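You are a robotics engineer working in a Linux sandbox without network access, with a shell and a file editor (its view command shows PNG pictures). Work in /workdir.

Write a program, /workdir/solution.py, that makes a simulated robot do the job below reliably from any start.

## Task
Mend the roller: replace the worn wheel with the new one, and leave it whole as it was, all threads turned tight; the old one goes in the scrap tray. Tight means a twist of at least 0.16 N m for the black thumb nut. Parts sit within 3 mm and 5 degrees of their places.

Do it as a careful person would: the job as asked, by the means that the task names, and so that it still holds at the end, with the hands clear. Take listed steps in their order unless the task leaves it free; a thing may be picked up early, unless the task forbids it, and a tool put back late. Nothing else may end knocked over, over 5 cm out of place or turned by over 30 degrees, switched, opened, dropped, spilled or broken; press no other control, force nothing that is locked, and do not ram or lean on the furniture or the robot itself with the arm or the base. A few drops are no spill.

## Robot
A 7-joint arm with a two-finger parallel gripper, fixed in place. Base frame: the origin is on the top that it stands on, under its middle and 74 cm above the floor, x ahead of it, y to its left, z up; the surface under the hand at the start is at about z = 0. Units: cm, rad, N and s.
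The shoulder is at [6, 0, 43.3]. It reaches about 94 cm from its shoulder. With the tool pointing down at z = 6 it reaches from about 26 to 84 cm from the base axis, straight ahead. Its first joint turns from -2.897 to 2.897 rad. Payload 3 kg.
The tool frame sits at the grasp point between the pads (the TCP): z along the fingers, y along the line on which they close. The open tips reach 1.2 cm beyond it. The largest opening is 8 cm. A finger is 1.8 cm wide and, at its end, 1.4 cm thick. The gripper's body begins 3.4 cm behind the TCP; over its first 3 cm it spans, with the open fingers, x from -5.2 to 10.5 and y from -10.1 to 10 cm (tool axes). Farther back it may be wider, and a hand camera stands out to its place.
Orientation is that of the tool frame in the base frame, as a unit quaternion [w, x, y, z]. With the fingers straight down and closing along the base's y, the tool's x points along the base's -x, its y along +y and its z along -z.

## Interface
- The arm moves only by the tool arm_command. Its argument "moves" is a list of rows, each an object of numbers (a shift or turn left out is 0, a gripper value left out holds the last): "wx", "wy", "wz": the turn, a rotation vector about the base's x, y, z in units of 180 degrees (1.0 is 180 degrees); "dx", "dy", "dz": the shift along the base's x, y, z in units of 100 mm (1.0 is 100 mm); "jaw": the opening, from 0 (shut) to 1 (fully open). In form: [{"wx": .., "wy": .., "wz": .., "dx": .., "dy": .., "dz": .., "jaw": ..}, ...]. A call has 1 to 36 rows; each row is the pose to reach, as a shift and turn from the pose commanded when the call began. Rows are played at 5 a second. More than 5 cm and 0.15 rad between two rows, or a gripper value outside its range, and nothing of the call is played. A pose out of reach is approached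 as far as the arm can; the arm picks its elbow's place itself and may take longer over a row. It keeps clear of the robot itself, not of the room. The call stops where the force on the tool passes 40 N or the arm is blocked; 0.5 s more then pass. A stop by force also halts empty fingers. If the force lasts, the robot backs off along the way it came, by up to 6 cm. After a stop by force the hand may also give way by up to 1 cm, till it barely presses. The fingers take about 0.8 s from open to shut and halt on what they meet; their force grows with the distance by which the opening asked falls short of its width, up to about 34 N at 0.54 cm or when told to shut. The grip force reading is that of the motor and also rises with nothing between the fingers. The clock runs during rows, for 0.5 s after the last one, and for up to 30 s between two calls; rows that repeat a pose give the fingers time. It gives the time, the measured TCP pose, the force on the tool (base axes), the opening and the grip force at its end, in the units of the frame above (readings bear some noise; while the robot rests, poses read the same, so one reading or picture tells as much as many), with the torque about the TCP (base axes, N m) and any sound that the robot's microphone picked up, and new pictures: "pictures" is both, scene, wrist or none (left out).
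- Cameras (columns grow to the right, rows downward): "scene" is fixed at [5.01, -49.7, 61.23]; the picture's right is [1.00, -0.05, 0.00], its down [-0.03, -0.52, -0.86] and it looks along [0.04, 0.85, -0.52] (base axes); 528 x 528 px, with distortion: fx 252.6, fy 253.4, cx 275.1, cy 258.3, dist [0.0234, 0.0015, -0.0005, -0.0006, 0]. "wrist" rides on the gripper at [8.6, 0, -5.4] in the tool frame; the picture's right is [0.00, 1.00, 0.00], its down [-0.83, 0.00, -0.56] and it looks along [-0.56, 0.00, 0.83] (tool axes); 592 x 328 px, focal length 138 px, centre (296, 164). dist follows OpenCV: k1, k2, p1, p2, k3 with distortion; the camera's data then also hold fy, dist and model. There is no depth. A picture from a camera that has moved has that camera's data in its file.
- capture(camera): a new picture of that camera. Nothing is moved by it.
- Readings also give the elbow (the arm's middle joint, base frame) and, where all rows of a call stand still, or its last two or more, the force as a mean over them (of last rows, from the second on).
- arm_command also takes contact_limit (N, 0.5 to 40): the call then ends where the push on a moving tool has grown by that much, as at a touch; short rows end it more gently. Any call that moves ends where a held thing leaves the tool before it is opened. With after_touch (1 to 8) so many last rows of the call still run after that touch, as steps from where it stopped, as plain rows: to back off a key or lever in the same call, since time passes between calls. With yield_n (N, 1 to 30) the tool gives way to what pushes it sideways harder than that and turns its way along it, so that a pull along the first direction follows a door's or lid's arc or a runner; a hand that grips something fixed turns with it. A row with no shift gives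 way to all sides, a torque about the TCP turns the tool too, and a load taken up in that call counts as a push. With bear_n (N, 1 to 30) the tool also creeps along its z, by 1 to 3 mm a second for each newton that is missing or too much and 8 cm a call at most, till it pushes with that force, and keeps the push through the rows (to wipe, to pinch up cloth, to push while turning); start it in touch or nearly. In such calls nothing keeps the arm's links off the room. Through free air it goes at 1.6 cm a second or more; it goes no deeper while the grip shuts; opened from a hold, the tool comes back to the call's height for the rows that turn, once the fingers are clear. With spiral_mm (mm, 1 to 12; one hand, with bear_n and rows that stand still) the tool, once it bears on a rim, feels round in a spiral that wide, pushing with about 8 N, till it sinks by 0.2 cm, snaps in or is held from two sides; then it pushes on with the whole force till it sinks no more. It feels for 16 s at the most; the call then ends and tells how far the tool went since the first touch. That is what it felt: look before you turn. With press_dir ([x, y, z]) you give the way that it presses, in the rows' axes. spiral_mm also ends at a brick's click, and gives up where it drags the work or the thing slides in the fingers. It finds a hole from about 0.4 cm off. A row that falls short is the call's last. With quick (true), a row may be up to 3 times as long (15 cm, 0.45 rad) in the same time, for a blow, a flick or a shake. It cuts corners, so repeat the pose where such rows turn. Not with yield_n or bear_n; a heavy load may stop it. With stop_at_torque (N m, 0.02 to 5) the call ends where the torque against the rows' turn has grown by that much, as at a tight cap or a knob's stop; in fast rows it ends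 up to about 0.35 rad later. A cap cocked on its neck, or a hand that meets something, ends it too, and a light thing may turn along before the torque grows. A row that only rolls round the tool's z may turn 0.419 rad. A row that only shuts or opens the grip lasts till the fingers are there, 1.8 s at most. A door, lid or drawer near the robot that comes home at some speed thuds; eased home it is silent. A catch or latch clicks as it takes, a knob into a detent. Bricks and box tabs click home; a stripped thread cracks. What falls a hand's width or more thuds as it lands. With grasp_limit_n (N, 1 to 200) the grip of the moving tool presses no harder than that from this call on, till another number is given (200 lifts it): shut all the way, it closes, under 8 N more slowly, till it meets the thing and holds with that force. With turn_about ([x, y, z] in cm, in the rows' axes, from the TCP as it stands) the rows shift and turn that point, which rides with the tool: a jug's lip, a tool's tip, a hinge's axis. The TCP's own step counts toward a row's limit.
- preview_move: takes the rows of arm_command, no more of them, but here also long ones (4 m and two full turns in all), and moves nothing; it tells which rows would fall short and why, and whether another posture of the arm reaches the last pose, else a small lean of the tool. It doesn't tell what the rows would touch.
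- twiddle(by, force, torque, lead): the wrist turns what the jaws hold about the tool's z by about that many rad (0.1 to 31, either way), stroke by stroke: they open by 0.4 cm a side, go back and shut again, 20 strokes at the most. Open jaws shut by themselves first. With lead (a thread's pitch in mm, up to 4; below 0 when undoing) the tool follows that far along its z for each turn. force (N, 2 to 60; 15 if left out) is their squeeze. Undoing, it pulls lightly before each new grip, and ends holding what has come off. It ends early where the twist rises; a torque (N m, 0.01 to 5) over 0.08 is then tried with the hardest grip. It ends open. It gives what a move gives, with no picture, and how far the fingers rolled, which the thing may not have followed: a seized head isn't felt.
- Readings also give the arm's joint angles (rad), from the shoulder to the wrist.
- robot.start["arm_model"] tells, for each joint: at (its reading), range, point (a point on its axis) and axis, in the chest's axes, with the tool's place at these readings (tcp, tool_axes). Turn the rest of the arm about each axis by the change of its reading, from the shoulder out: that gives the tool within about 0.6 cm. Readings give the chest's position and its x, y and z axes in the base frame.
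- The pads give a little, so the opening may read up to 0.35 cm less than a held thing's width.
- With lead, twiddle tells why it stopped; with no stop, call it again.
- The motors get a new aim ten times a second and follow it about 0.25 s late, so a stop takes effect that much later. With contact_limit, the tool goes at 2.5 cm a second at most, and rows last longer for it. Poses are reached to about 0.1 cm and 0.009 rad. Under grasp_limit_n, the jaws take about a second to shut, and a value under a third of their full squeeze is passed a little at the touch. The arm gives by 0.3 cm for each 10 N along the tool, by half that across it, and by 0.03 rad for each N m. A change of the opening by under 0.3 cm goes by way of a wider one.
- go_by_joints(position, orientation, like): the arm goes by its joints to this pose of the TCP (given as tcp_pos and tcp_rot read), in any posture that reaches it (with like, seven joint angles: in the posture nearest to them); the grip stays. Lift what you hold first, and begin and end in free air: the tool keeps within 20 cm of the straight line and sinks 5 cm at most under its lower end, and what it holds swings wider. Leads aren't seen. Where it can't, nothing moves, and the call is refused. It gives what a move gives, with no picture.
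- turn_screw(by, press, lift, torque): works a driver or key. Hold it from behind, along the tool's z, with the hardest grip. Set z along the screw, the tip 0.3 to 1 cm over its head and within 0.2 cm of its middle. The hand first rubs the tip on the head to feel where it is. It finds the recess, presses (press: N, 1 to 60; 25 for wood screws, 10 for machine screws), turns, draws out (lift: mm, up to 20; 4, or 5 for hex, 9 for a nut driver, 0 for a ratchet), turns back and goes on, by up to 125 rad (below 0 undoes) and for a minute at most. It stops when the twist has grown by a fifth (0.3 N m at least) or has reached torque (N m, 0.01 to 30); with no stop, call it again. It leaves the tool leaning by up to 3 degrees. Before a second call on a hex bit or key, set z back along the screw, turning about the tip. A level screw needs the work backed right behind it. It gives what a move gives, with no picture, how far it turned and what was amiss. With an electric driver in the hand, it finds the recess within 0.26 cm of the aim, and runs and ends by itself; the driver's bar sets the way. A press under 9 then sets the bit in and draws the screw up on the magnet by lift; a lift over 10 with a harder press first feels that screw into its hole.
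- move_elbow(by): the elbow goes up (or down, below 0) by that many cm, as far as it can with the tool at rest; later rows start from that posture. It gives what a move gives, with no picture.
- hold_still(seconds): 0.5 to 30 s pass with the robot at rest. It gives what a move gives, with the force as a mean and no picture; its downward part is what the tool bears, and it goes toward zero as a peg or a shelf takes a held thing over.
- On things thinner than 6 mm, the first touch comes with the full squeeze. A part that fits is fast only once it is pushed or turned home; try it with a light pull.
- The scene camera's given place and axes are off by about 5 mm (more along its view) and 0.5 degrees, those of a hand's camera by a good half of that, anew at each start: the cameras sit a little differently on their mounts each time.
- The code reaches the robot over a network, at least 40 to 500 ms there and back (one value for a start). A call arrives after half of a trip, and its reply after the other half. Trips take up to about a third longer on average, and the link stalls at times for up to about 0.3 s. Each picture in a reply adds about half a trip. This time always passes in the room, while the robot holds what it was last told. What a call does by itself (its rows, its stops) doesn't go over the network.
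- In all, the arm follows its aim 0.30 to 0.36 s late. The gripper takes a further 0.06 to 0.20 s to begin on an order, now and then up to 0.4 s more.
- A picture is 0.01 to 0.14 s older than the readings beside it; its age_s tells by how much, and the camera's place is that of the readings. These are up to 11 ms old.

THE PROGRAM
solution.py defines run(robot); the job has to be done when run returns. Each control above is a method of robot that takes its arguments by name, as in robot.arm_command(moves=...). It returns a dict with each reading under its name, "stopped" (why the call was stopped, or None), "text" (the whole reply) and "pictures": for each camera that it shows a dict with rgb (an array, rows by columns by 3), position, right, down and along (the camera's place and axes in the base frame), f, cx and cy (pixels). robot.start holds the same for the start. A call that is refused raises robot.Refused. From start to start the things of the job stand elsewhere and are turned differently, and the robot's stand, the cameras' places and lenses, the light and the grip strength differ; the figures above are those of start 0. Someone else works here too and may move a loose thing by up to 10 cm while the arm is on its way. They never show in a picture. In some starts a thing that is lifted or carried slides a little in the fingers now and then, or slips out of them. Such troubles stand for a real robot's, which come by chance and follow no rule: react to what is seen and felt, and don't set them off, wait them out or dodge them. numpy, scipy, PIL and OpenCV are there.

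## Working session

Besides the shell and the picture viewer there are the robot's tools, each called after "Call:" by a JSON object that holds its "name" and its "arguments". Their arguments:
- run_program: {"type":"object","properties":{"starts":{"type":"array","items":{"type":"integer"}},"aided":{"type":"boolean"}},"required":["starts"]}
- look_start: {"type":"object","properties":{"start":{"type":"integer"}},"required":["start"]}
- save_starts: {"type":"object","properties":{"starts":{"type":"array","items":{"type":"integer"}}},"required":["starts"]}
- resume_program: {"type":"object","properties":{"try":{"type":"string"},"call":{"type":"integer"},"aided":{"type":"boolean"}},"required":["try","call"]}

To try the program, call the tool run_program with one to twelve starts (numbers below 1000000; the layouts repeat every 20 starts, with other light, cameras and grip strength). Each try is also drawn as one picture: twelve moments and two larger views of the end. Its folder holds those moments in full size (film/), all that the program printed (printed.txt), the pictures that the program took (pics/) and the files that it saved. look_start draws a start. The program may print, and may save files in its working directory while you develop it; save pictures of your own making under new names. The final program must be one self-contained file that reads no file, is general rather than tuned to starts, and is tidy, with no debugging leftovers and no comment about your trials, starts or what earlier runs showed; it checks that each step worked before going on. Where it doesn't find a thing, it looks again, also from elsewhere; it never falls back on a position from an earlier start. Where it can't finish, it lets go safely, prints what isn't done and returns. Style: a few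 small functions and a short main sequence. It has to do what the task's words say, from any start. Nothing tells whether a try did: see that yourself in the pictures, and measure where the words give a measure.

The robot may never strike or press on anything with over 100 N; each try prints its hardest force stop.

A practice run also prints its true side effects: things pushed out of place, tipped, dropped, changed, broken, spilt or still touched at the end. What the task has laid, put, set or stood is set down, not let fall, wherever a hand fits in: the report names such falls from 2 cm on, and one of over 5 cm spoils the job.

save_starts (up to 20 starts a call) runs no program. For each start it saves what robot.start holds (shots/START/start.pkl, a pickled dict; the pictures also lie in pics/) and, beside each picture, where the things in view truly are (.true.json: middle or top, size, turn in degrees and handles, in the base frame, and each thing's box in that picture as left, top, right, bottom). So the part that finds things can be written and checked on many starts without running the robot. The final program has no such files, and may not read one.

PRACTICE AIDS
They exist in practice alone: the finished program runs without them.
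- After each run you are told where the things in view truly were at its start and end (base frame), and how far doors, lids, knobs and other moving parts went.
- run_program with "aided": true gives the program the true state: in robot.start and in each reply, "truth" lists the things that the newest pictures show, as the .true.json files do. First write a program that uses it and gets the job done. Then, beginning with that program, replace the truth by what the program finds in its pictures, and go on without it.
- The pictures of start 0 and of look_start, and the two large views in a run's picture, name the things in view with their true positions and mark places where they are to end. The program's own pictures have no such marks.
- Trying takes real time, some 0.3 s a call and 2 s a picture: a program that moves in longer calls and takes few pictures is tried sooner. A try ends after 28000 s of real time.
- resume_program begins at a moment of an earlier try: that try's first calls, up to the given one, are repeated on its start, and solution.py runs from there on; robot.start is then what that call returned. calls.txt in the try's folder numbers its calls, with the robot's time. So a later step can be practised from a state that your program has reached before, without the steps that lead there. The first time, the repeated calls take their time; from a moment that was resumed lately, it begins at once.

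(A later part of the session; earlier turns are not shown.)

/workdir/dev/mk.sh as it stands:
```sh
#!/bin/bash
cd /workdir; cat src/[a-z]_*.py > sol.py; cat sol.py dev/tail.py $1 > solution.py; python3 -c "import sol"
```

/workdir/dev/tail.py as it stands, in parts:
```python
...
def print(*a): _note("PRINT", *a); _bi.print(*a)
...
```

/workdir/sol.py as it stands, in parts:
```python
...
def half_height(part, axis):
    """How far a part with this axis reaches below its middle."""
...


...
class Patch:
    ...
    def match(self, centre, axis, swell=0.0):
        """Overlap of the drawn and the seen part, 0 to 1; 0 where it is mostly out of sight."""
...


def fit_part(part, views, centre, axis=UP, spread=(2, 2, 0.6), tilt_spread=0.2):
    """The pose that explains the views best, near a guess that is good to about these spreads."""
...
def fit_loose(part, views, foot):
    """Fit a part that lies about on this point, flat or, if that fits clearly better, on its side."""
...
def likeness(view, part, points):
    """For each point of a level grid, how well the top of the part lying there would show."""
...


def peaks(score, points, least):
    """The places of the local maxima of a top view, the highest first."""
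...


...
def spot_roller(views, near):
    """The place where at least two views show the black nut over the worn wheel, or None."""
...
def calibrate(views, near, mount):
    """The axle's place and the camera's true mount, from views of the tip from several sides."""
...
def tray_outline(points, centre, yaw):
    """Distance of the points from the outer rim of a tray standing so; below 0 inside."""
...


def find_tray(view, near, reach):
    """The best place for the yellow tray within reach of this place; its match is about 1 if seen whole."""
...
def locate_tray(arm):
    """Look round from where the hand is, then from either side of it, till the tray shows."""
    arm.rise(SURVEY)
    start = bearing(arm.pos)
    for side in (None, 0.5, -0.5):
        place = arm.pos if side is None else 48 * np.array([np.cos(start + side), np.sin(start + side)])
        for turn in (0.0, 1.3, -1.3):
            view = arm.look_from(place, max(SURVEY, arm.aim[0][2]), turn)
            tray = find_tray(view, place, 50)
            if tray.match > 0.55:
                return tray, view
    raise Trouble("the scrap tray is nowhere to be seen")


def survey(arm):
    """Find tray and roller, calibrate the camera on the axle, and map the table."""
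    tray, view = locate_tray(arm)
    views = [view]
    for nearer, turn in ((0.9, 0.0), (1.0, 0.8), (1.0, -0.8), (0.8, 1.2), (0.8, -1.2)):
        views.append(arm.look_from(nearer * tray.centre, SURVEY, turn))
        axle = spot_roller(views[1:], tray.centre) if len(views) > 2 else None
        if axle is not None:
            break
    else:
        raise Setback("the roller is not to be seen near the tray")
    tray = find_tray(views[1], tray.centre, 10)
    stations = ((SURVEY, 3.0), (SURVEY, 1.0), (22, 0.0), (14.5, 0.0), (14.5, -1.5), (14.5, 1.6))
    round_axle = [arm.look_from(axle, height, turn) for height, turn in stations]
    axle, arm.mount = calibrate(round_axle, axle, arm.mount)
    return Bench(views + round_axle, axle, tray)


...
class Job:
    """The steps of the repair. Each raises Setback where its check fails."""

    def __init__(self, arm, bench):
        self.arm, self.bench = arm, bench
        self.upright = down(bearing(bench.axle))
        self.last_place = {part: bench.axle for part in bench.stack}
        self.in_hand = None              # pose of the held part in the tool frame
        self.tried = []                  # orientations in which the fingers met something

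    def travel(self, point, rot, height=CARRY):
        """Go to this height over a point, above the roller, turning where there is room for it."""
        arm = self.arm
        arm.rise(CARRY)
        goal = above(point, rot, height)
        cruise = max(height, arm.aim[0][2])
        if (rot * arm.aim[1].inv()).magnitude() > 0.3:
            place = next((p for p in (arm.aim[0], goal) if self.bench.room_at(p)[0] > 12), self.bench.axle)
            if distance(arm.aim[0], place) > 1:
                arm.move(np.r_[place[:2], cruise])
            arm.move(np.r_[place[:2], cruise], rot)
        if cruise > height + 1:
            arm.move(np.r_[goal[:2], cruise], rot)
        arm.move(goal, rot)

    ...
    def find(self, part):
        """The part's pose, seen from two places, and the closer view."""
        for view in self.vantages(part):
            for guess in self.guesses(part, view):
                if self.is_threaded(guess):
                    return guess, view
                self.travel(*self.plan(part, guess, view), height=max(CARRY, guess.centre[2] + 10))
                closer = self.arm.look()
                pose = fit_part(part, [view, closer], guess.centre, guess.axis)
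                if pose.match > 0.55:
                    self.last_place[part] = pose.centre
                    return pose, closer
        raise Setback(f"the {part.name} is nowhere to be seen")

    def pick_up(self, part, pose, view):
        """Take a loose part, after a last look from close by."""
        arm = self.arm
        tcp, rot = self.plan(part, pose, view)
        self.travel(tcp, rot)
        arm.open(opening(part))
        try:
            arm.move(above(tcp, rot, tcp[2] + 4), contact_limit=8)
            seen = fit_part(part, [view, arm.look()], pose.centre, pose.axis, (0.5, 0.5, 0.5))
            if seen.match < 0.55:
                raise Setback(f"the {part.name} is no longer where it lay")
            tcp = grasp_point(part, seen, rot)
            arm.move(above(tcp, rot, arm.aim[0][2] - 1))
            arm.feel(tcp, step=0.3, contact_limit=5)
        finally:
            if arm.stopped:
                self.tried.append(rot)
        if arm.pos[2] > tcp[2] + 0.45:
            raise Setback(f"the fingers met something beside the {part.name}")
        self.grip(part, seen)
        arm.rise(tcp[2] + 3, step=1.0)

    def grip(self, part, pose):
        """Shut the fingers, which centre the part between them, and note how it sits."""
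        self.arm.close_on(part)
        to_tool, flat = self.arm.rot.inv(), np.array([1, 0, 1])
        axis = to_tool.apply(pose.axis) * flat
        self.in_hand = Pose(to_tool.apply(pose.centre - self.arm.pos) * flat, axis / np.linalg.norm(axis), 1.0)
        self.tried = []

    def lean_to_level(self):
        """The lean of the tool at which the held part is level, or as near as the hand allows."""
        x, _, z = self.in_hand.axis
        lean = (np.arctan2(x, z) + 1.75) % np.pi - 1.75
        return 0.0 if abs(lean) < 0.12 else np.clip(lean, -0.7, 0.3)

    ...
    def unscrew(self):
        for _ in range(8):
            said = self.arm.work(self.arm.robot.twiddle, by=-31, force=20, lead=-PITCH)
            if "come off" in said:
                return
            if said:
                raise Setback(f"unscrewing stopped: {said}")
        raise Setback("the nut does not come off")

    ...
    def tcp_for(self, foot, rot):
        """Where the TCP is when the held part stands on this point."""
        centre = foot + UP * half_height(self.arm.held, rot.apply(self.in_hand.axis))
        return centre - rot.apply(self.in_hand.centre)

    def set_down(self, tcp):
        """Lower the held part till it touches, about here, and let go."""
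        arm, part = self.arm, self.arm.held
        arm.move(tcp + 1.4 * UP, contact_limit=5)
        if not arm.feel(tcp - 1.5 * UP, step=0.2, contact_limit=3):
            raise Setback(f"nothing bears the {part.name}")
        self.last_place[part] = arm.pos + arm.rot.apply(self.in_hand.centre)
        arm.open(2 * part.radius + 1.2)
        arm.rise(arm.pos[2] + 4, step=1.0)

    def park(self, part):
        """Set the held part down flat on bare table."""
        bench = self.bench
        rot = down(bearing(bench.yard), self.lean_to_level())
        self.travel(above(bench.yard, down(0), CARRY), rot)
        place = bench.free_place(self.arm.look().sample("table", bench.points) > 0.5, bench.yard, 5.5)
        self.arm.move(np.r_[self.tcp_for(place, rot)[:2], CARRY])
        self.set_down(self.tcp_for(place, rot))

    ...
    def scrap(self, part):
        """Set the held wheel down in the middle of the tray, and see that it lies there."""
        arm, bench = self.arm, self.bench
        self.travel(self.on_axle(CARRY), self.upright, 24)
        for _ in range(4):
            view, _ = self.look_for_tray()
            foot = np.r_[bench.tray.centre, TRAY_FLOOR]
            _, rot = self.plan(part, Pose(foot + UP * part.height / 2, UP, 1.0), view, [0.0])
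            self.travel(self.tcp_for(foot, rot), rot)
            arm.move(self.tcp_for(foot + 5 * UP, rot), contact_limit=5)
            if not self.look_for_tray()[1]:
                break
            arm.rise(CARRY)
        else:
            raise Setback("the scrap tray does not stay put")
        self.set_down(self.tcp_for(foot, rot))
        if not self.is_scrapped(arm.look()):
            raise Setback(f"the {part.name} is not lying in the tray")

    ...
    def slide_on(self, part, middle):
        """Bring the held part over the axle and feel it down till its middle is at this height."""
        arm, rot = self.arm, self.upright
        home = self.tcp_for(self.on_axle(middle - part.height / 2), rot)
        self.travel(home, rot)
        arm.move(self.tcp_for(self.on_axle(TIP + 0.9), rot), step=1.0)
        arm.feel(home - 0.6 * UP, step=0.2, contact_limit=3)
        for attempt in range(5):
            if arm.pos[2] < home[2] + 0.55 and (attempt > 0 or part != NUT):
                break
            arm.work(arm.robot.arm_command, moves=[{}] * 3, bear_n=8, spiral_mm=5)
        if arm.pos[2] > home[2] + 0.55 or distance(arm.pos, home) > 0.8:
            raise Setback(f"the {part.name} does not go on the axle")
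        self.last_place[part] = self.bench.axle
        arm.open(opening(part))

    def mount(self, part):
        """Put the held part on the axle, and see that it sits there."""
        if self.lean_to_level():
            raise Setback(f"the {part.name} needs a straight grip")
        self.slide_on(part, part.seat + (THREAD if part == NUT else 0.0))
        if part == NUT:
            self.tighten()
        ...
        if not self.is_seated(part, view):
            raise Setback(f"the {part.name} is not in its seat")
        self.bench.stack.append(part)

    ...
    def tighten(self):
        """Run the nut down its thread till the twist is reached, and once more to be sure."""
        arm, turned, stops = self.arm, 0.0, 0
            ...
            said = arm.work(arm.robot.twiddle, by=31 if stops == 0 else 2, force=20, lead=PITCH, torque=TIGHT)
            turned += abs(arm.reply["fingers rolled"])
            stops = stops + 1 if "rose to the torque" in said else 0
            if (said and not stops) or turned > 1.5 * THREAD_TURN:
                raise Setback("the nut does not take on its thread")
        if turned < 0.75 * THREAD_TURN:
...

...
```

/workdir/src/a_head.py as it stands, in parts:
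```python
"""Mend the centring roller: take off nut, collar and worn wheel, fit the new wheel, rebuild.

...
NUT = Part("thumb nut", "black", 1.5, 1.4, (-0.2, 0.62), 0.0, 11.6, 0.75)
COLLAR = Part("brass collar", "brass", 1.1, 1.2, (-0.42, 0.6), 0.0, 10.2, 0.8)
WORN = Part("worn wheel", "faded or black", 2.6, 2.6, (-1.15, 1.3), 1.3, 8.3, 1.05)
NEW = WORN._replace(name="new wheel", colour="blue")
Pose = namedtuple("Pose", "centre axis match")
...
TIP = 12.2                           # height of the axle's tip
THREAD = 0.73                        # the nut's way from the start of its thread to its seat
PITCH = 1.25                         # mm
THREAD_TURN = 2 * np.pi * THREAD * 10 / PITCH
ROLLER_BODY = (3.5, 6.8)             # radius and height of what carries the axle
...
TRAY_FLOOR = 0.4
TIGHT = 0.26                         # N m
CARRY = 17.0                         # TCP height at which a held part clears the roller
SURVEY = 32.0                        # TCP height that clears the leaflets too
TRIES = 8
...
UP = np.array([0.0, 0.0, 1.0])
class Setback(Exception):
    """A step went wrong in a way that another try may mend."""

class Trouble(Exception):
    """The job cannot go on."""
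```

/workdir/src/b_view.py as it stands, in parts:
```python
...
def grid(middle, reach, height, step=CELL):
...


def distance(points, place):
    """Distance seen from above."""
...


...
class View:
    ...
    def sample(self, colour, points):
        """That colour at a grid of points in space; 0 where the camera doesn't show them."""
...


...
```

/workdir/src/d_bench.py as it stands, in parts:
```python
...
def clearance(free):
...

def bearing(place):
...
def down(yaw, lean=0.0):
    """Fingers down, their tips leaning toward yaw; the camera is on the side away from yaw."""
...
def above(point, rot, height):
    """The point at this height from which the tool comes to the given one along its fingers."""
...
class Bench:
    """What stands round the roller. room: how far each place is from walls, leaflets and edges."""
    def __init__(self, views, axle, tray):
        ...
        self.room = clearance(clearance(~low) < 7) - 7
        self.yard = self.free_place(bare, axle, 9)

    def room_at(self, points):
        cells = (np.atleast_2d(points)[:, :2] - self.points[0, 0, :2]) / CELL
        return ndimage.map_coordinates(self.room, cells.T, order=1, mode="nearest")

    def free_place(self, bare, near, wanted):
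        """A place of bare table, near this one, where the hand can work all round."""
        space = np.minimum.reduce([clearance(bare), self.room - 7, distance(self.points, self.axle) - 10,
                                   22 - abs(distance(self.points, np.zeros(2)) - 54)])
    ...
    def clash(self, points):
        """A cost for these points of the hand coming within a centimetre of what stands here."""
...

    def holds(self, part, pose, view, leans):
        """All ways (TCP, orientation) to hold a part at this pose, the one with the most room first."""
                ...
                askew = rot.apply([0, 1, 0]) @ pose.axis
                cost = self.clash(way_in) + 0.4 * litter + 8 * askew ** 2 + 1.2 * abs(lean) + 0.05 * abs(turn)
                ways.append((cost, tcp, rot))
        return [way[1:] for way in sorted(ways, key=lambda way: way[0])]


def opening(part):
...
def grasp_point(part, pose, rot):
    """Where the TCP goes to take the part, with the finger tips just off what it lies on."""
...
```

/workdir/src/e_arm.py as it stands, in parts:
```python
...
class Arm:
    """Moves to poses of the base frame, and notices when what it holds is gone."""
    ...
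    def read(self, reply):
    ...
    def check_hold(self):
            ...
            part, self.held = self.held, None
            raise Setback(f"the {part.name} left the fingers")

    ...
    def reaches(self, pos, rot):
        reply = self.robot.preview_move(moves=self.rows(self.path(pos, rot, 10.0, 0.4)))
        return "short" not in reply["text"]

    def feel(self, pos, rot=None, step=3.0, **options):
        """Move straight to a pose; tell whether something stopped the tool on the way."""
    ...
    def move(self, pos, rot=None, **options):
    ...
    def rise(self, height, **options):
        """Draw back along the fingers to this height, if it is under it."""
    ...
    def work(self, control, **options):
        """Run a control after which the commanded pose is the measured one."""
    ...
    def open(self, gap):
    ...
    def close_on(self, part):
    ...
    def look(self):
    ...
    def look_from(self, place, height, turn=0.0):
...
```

View /workdir/v/a.png

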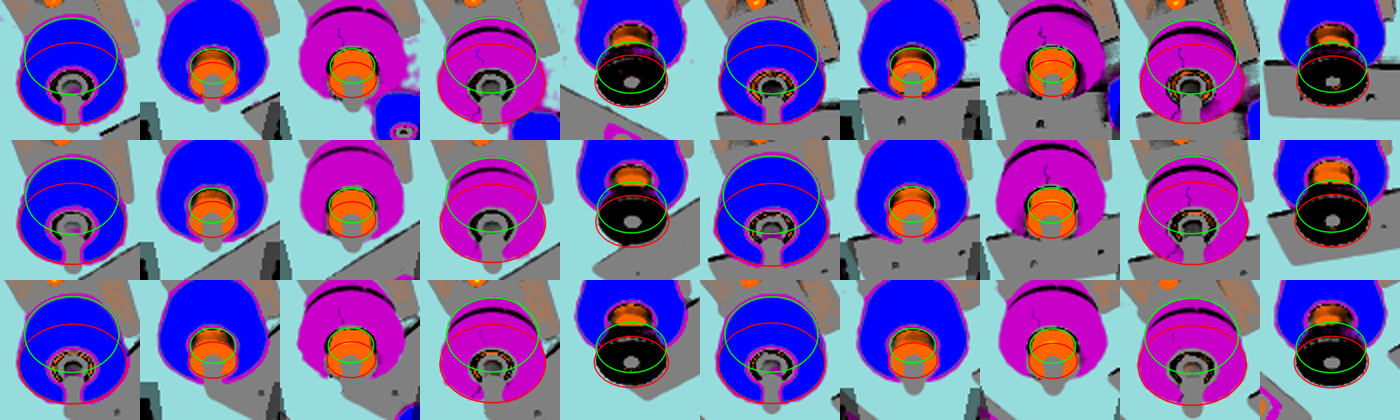

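```bash
cd /workdir && python3 - <<'E'
s=open('src/a_head.py').read()
s=s.replace('''class Trouble(Exception):''','''class Slip(Setback):
    """The held part has left the fingers."""


class Trouble(Exception):''')
open('src/a_head.py','w').write(s)

s=open('src/e_arm.py').read()
s=s.replace('raise Setback(f"the {part.name} left the fingers")','raise Slip(f"the {part.name} left the fingers")')
s=s.replace('return "short" not in reply["text"]','return "every row is in reach" in reply["text"]')
open('src/e_arm.py','w').write(s)

s=open('src/d_bench.py').read()
s=s.replace('''        self.yard = self.free_place(bare, axle, 9)
''','''        self.yard = self.free_place(bare, axle, 9)
        self.look_alikes = {part: self.coloured_like(part, views) for part in self.stack}

    def coloured_like(self, part, views):
        """Top view of what has the colour of a part that is still on the roller."""
        seen, shown = (sum(view.sample(colour, self.points + UP) for view in views) for colour in (part.colour, None))
        alike = (seen > 0.5 * shown + 0.2) & (distance(self.points, self.axle) > 8)
        return clearance(~alike) < 1.2
''')
s=s.replace("def holds(self, part, pose, view, leans):","def holds(self, part, pose, view, leans, tried):")
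s=s.replace('''                cost = self.clash(way_in) + 0.4 * litter + 8 * askew ** 2 + 1.2 * abs(lean) + 0.05 * abs(turn)
''','''                failed = sum((rot * old.inv()).magnitude() < 0.5 for old in tried)
                cost = (self.clash(way_in) + 0.4 * litter + 8 * askew ** 2 + 0.5 * failed
                        + 1.2 * abs(lean) + 0.05 * abs(turn))
''')
open('src/d_bench.py','w').write(s)
E
cat > src/f_job.py <<'E'
# ---------------------------------------------------------------- looking round

def locate_tray(arm):
    """Look round from where the hand is, then from either side of it, till the tray shows."""
    arm.rise(SURVEY)
    start = bearing(arm.pos)
    for side in (0.0, 0.5, -0.5):
        place = 48 * np.array([np.cos(start + side), np.sin(start + side)]) if side else arm.pos
        for turn in (0.0, 1.3, -1.3):
            view = arm.look_from(place, max(SURVEY, arm.aim[0][2]), turn)
            tray = find_tray(view, place, 50)
            if tray.match > 0.55:
                return tray, view
    raise Setback("the scrap tray is nowhere to be seen")


def locate_roller(arm, tray):
    """Look from several places by the tray till the roller shows; gives its place and the views."""
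    views = []
    for nearer, turn in ((0.9, 0.0), (1.0, 0.8), (1.0, -0.8), (0.8, 1.2), (0.8, -1.2), (0.9, 3.0)):
        views.append(arm.look_from(nearer * tray.centre, SURVEY, turn))
        axle = spot_roller(views, tray.centre) if len(views) > 1 else None
        if axle is not None:
            return axle, views
    raise Setback("the roller is nowhere to be seen")


def survey(arm):
    """Find tray and roller, calibrate the camera on the axle, and map the table."""
    tray, first_view = locate_tray(arm)
    axle, by_tray = locate_roller(arm, tray)
    stations = ((SURVEY, 3.0), (SURVEY, 1.0), (22, 0.0), (14.5, -1.5), (14.5, 1.6), (14.5, 0.0))
    by_axle = [arm.look_from(axle, height, turn) for height, turn in stations]
    axle, arm.mount = calibrate(by_axle, axle, arm.mount)
    return Bench([first_view] + by_tray + by_axle, axle, find_tray(by_tray[0], tray.centre, 10))


def persist(arm, step):
    """Run a step, and begin it anew after each setback."""
    for _ in range(TRIES):
        try:
            return step()
        except (Setback, arm.robot.Refused) as setback:
            reason = str(setback)
            print(f"Setback: {reason}.")
    raise Trouble(reason)


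# ---------------------------------------------------------------- handling the parts

class Job:
    """The steps of the repair. Each raises Setback where its check fails."""

    def __init__(self, arm, bench):
        self.arm, self.bench = arm, bench
        self.upright = down(bearing(bench.axle))
        self.last_place = {part: bench.axle for part in bench.stack}
        self.in_hand = None              # pose of the held part in the tool frame
        self.tried = []                  # orientations of the grasps that have just failed

    def on_axle(self, height):
        return np.r_[self.bench.axle, height]

    def travel(self, point, rot, height=CARRY):
        """Go to this height over a point, above the roller, turning where there is room for it."""
        arm = self.arm
        arm.rise(CARRY)
        goal = above(point, rot, height)
        cruise = max(height, arm.aim[0][2])
        if (rot * arm.aim[1].inv()).magnitude() > 0.3:
            place = next((p for p in (arm.aim[0], goal) if self.bench.room_at(p)[0] > 12), self.bench.axle)
            if distance(arm.aim[0], place) > 1:
                arm.move(np.r_[place[:2], cruise])
            arm.move(np.r_[place[:2], cruise], rot)
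        if cruise > height + 1:
            arm.move(np.r_[goal[:2], cruise], rot)
        arm.move(goal, rot)

    def plan(self, part, pose, view, leans=(0.0, 0.15, 0.3, -0.3, -0.6)):
        """The best hold (TCP, orientation) that the arm reaches with a little to spare."""
        for tcp, rot in self.bench.holds(part, pose, view, leans, self.tried)[:40]:
            if self.arm.reaches(tcp * [1.02, 1.02, 1], rot):
                return tcp, rot
        raise Setback(f"the {part.name} is out of reach")

    # ------------------------------------------------------------ finding

    def vantages(self, part):
        """Views for a search: from over the part's last place first, then from all round."""
        bench = self.bench
        last = self.last_place.get(part, bench.axle)
        stations = [(last, CARRY, 0.0)] if bench.room_at(last)[0] > 11 else []
        stations += [(bench.axle, 24, turn) for turn in (0.0, 1.6, 3.1, -1.6)]
        stations += [(bench.yard, 24, 0.0), (bench.yard, SURVEY, 3.1), (bench.tray.centre, SURVEY, 0.0)]
        for place, height, turn in stations:
            self.travel(np.r_[place[:2], 0.0], down(bearing(place) + turn), height)
            yield self.arm.look()

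    def footings(self, part, view):
        """Points on which the view suggests that the part lies: on the roller, then on the table."""
        bench = self.bench
        last = self.last_place.get(part, bench.axle)
        if part in self.last_place and distance(last, bench.axle) < 8:
            for level in {part.seat - part.height / 2, min(part.seat, 9.6), ROLLER_BODY[1]}:
                tops = grid(bench.axle, 6, level + part.height)
                score = likeness(view, part, tops) * (distance(tops, bench.axle) < 3)
                yield from (np.r_[top[:2], level] for top in peaks(score, tops, 0.3))
        tops = bench.points + UP * (part.height + 0.2)
        score = likeness(view, part, tops) - 0.005 * distance(tops, last)
        score[(bench.room < 1) | bench.look_alikes.get(part, False)] = 0
        yield from (np.r_[top[:2], 0.2] for top in peaks(score, tops, 0.2)[:4])

    def is_threaded(self, pose):
        return distance(pose.centre, self.bench.axle) < 0.6 and pose.centre[2] > ROLLER_BODY[1]

    def find(self, part):
        """The part's pose, as two views agree on it, and the closer of them."""
        for view in self.vantages(part):
            for foot in self.footings(part, view):
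                guess = fit_loose(part, [view], foot)
                if guess.match < 0.5 or abs(guess.centre[2] - half_height(part, guess.axis) - foot[2]) > 2:
                    continue
                if self.is_threaded(guess):
                    return guess, view
                self.travel(*self.plan(part, guess, view), height=max(CARRY, guess.centre[2] + 10))
                closer = self.arm.look()
                pose = fit_part(part, [view, closer], guess.centre, guess.axis)
                if pose.match > 0.5:
                    self.last_place[part] = pose.centre
                    return pose, closer
        raise Setback(f"the {part.name} is nowhere to be seen")

    # ------------------------------------------------------------ taking

    def grip(self, part, pose):
        """Shut the fingers, which centre the part between them, and note how it sits."""
        self.arm.close_on(part)
        to_tool, unmoved = self.arm.rot.inv(), np.array([1, 0, 1])
        level = abs(pose.axis[2]) > (0.998 if part.hole else 0.98)
        axis = to_tool.apply(UP if level else pose.axis) * unmoved
        self.in_hand = Pose(to_tool.apply(pose.centre - self.arm.pos) * unmoved, axis / np.linalg.norm(axis), 1.0)
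        self.tried = []

    def lean_to_level(self):
        """The lean of the tool at which the held part is level, or as near as the hand allows."""
        x, _, z = self.in_hand.axis
        lean = (np.arctan2(x, z) + 1.75) % np.pi - 1.75
        return 0.0 if abs(lean) < 0.07 else np.clip(lean, -0.7, 0.3)

    def pick_up(self, part, pose, view):
        """Take a loose part, after a last look from close by."""
        arm = self.arm
        tcp, rot = self.plan(part, pose, view)
        self.tried.append(rot)
        self.travel(tcp, rot)
        arm.open(opening(part))
        arm.move(above(tcp, rot, tcp[2] + 4), contact_limit=8)
        pose = fit_part(part, [view, arm.look()], pose.centre, pose.axis, (0.5, 0.5, 0.5))
        if pose.match < 0.5:
            raise Setback(f"the {part.name} is no longer where it lay")
        tcp = grasp_point(part, pose, rot)
        arm.move(above(tcp, rot, tcp[2] + 3), contact_limit=8)
        arm.feel(tcp, step=0.3, contact_limit=5)
        if arm.pos[2] > tcp[2] + 0.45:
            raise Setback(f"the fingers met something beside the {part.name}")
        self.grip(part, pose)
        arm.rise(tcp[2] + 3, step=1.0)

    def unscrew(self):
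        for _ in range(8):
            said = self.arm.work(self.arm.robot.twiddle, by=-31, force=20, lead=-PITCH)
            if "come off" in said:
                return
            if said:
                raise Setback(f"unscrewing stopped: {said}")
        raise Setback("the nut does not come off")

    def take_off(self, part, middle):
        """Draw a part, whose middle is at this height, off the axle; the nut is unscrewed first."""
        arm = self.arm
        self.travel(self.on_axle(middle), self.upright)
        arm.open(opening(part) + 0.6)
        arm.move(self.on_axle(middle + part.grip + 2), contact_limit=8)
        arm.move(self.on_axle(middle + part.grip), step=0.4, contact_limit=8)
        self.bench.stack = [other for other in self.bench.stack if other != part]
        if part == NUT:
            self.unscrew()
            middle = arm.pos[2] - part.grip
        self.grip(part, Pose(self.on_axle(middle), UP, 1.0))
        arm.move(self.on_axle(TIP + part.height / 2 + part.grip + 1), step=0.5, contact_limit=20)

    def fetch(self, part):
        """Take the part from wherever it is; a slanting hold is good only for putting it flat."""
        if part in self.bench.stack:
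            return self.take_off(part, part.seat)
        pose, view = self.find(part)
        if self.is_threaded(pose):
            return self.take_off(part, max(part.seat, pose.centre[2]))
        self.pick_up(part, pose, view)
        if self.lean_to_level():
            self.park(part)
            self.pick_up(part, *self.find(part))
        if self.lean_to_level():
            raise Setback(f"the {part.name} is held aslant")

    # ------------------------------------------------------------ putting

    def tcp_for(self, foot, rot):
        """Where the TCP is when the held part stands on this point."""
        centre = foot + UP * half_height(self.arm.held, rot.apply(self.in_hand.axis))
        return centre - rot.apply(self.in_hand.centre)

    def set_down(self, part, tcp):
        """Lower the held part till it touches, with the TCP about here, and let go."""
        arm = self.arm
        arm.move(tcp + 1.4 * UP, contact_limit=5)
        if not arm.feel(tcp - 1.5 * UP, step=0.2, contact_limit=3):
            raise Setback(f"nothing bears the {part.name}")
        self.last_place[part] = arm.pos + arm.rot.apply(self.in_hand.centre)
        arm.open(2 * part.radius + 1.2)
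        arm.rise(arm.pos[2] + 4, step=1.0)

    def park(self, part):
        """Set the held part down flat on bare table."""
        arm, bench = self.arm, self.bench
        rot = down(bearing(bench.yard), self.lean_to_level())
        self.travel(bench.yard + CARRY * UP, rot)
        place = bench.free_place(arm.look().sample("table", bench.points) > 0.5, bench.yard, 5.5)
        arm.move(np.r_[self.tcp_for(place, rot)[:2], CARRY])
        self.set_down(part, self.tcp_for(place, rot))

    def look_at_tray(self):
        """Note where the tray stands now; gives the view and whether the tray has been moved."""
        view, before = self.arm.look(), self.bench.tray.centre
        tray = find_tray(view, before, 14)
        if tray.match < 0.2:
            raise Setback("the scrap tray is out of sight")
        self.bench.tray = tray
        return view, distance(tray.centre, before) > 1

    def is_scrapped(self, view):
        tray = self.bench.tray
        tops = grid(tray.centre, 10, TRAY_FLOOR + WORN.height)
        return np.max(likeness(view, WORN, tops) * (tray_outline(tops, tray.centre, tray.yaw) < -2)) > 0.4

    def scrap(self, part):
        """Set the held wheel down in the middle of the tray, and see that it lies there."""
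        arm, bench = self.arm, self.bench
        for _ in range(4):
            self.travel(self.on_axle(0.0), self.upright, 24)
            view, _ = self.look_at_tray()
            foot = np.r_[bench.tray.centre, TRAY_FLOOR]
            _, rot = self.plan(part, Pose(foot + UP * part.height / 2, UP, 1.0), view, [0.0])
            self.travel(self.tcp_for(foot, rot), rot)
            arm.move(self.tcp_for(foot + 5 * UP, rot), contact_limit=5)
            if not self.look_at_tray()[1]:
                self.set_down(part, self.tcp_for(foot, rot))
                if self.is_scrapped(arm.look()):
                    return
                break
        raise Setback(f"the {part.name} is not lying in the tray")

    def slide_on(self, part, middle):
        """Bring the held part over the axle and feel it down till its middle is at this height."""
        arm, rot = self.arm, self.upright
        home = self.tcp_for(self.on_axle(middle - part.height / 2), rot)
        self.travel(home, rot)
        arm.move(self.tcp_for(self.on_axle(TIP + 0.9), rot), step=1.0)
        arm.feel(home - 0.6 * UP, step=0.2, contact_limit=3)
        for attempt in range(5):
            if arm.pos[2] < home[2] + 0.55 and (attempt > 0 or part != NUT):
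                break
            arm.work(arm.robot.arm_command, moves=[{}] * 3, bear_n=8, spiral_mm=5)
        if arm.pos[2] > home[2] + 0.55 or distance(arm.pos, home) > 0.8:
            raise Setback(f"the {part.name} does not go on the axle")
        self.last_place[part] = self.bench.axle
        arm.open(opening(part))

    def tighten(self):
        """Run the nut down its thread till the twist is reached, and once more to be sure."""
        arm, turned, stops = self.arm, 0.0, 0
        arm.move(self.on_axle(NUT.seat + THREAD + NUT.grip), step=0.5)
        while stops < 2:
            said = arm.work(arm.robot.twiddle, by=2 if stops else 31, force=20, lead=PITCH, torque=TIGHT)
            turned += abs(arm.reply["fingers rolled"])
            stops = stops + 1 if "rose to the torque" in said else 0
            if (said and not stops) or turned > 2 * THREAD_TURN:
                raise Setback("the nut does not take on its thread")

    def mount(self, part):
        """Put the held part on the axle, the nut tight, and see that it sits at its height."""
        self.slide_on(part, part.seat + (THREAD if part == NUT else 0.0))
        if part == NUT:
            self.tighten()
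        self.arm.move(self.on_axle(14.5), step=1.0)
        pose = fit_part(part, [self.arm.look()], self.on_axle(part.seat), UP, (0.02, 0.02, 1.0), 0.01)
        if pose.match < 0.4 or not -0.5 < pose.centre[2] - part.seat < 0.3:
            raise Setback(f"the {part.name} is not in its seat")
        self.bench.stack.append(part)

    # ------------------------------------------------------------ whole steps

    def clear_hand(self):
        self.arm.rise(CARRY, step=1.5)
        if self.arm.held:
            self.park(self.arm.held)

    def shift(self, part, deliver):
        try:
            self.clear_hand()
            self.fetch(part)
            deliver(self, part)
        except Slip:
            self.last_place[part] = self.arm.pos
            self.arm.open(opening(part))
            self.arm.robot.hold_still(seconds=2)
            raise

    def confirm_scrap(self):
        """See that the worn wheel still lies in the tray, and put it back if it does not."""
        self.clear_hand()
        self.travel(np.r_[self.bench.tray.centre, 0.0], down(bearing(self.bench.tray.centre)), SURVEY)
        if not self.is_scrapped(self.look_at_tray()[0]):
            self.shift(WORN, Job.scrap)


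# ---------------------------------------------------------------- the repair

STEPS = (("take off the thumb nut", NUT, Job.park),
         ("take off the collar", COLLAR, Job.park),
         ("put the worn wheel in the scrap tray", WORN, Job.scrap),
         ("fit the new wheel", NEW, Job.mount),
         ("fit the collar", COLLAR, Job.mount),
         ("screw the thumb nut on tight", NUT, Job.mount))


def withdraw(arm):
    """Lower anything still held till it is borne, let go, and lift the hand clear."""
    if arm.held:
        arm.held = None
        arm.feel(np.r_[arm.aim[0][:2], 1.0], step=0.3, contact_limit=3)
        arm.open(min(8, arm.gap + 1.5))
    arm.rise(SURVEY)


def run(robot):
    arm, to_do = Arm(robot), list(STEPS)
    try:
        job = Job(arm, persist(arm, lambda: survey(arm)))
        while to_do:
            persist(arm, lambda: job.shift(*to_do[0][1:]))
            to_do.pop(0)
        to_do.append(("make sure that the worn wheel lies in the scrap tray",))
        persist(arm, job.confirm_scrap)
        print("Done: the new wheel is on, the nut is tight and the worn wheel is in the scrap tray.")
    except Trouble as trouble:
        print(f"Stopped, as {trouble}. Not done: {'; '.join(step[0] for step in to_do)}.")
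    try:
        persist(arm, lambda: withdraw(arm))
    except Trouble as trouble:
        print(f"The hand is not clear, as {trouble}.")
E
bash dev/mk.sh; cat > dev/ev.sh <<'E'
#!/bin/bash
# short event list of runs
for d in "$@"; do echo "== $d $(grep -c PIC $d/log.txt) pics, spirals $(grep -c 'slide_on>work' $d/log.txt), parks $(grep -c 'park>look' $d/log.txt), previews $(grep -c PREVIEW $d/log.txt), minmatch $(grep -o 'fit .* 2 .*match.*' $d/log.txt | awk '{print $NF}' | sort -n | head -1), rolled $(grep 'tighten>work' $d/log.txt | sed 's/.*\] //' | awk '{s+=$1} END {print s}')"; grep -E "PRINT|Error|HOOK" $d/log.txt | grep -v "PRINT Done" | cut -c1-200; done
E
chmod +x dev/ev.sh
```

```text
(no output)
```

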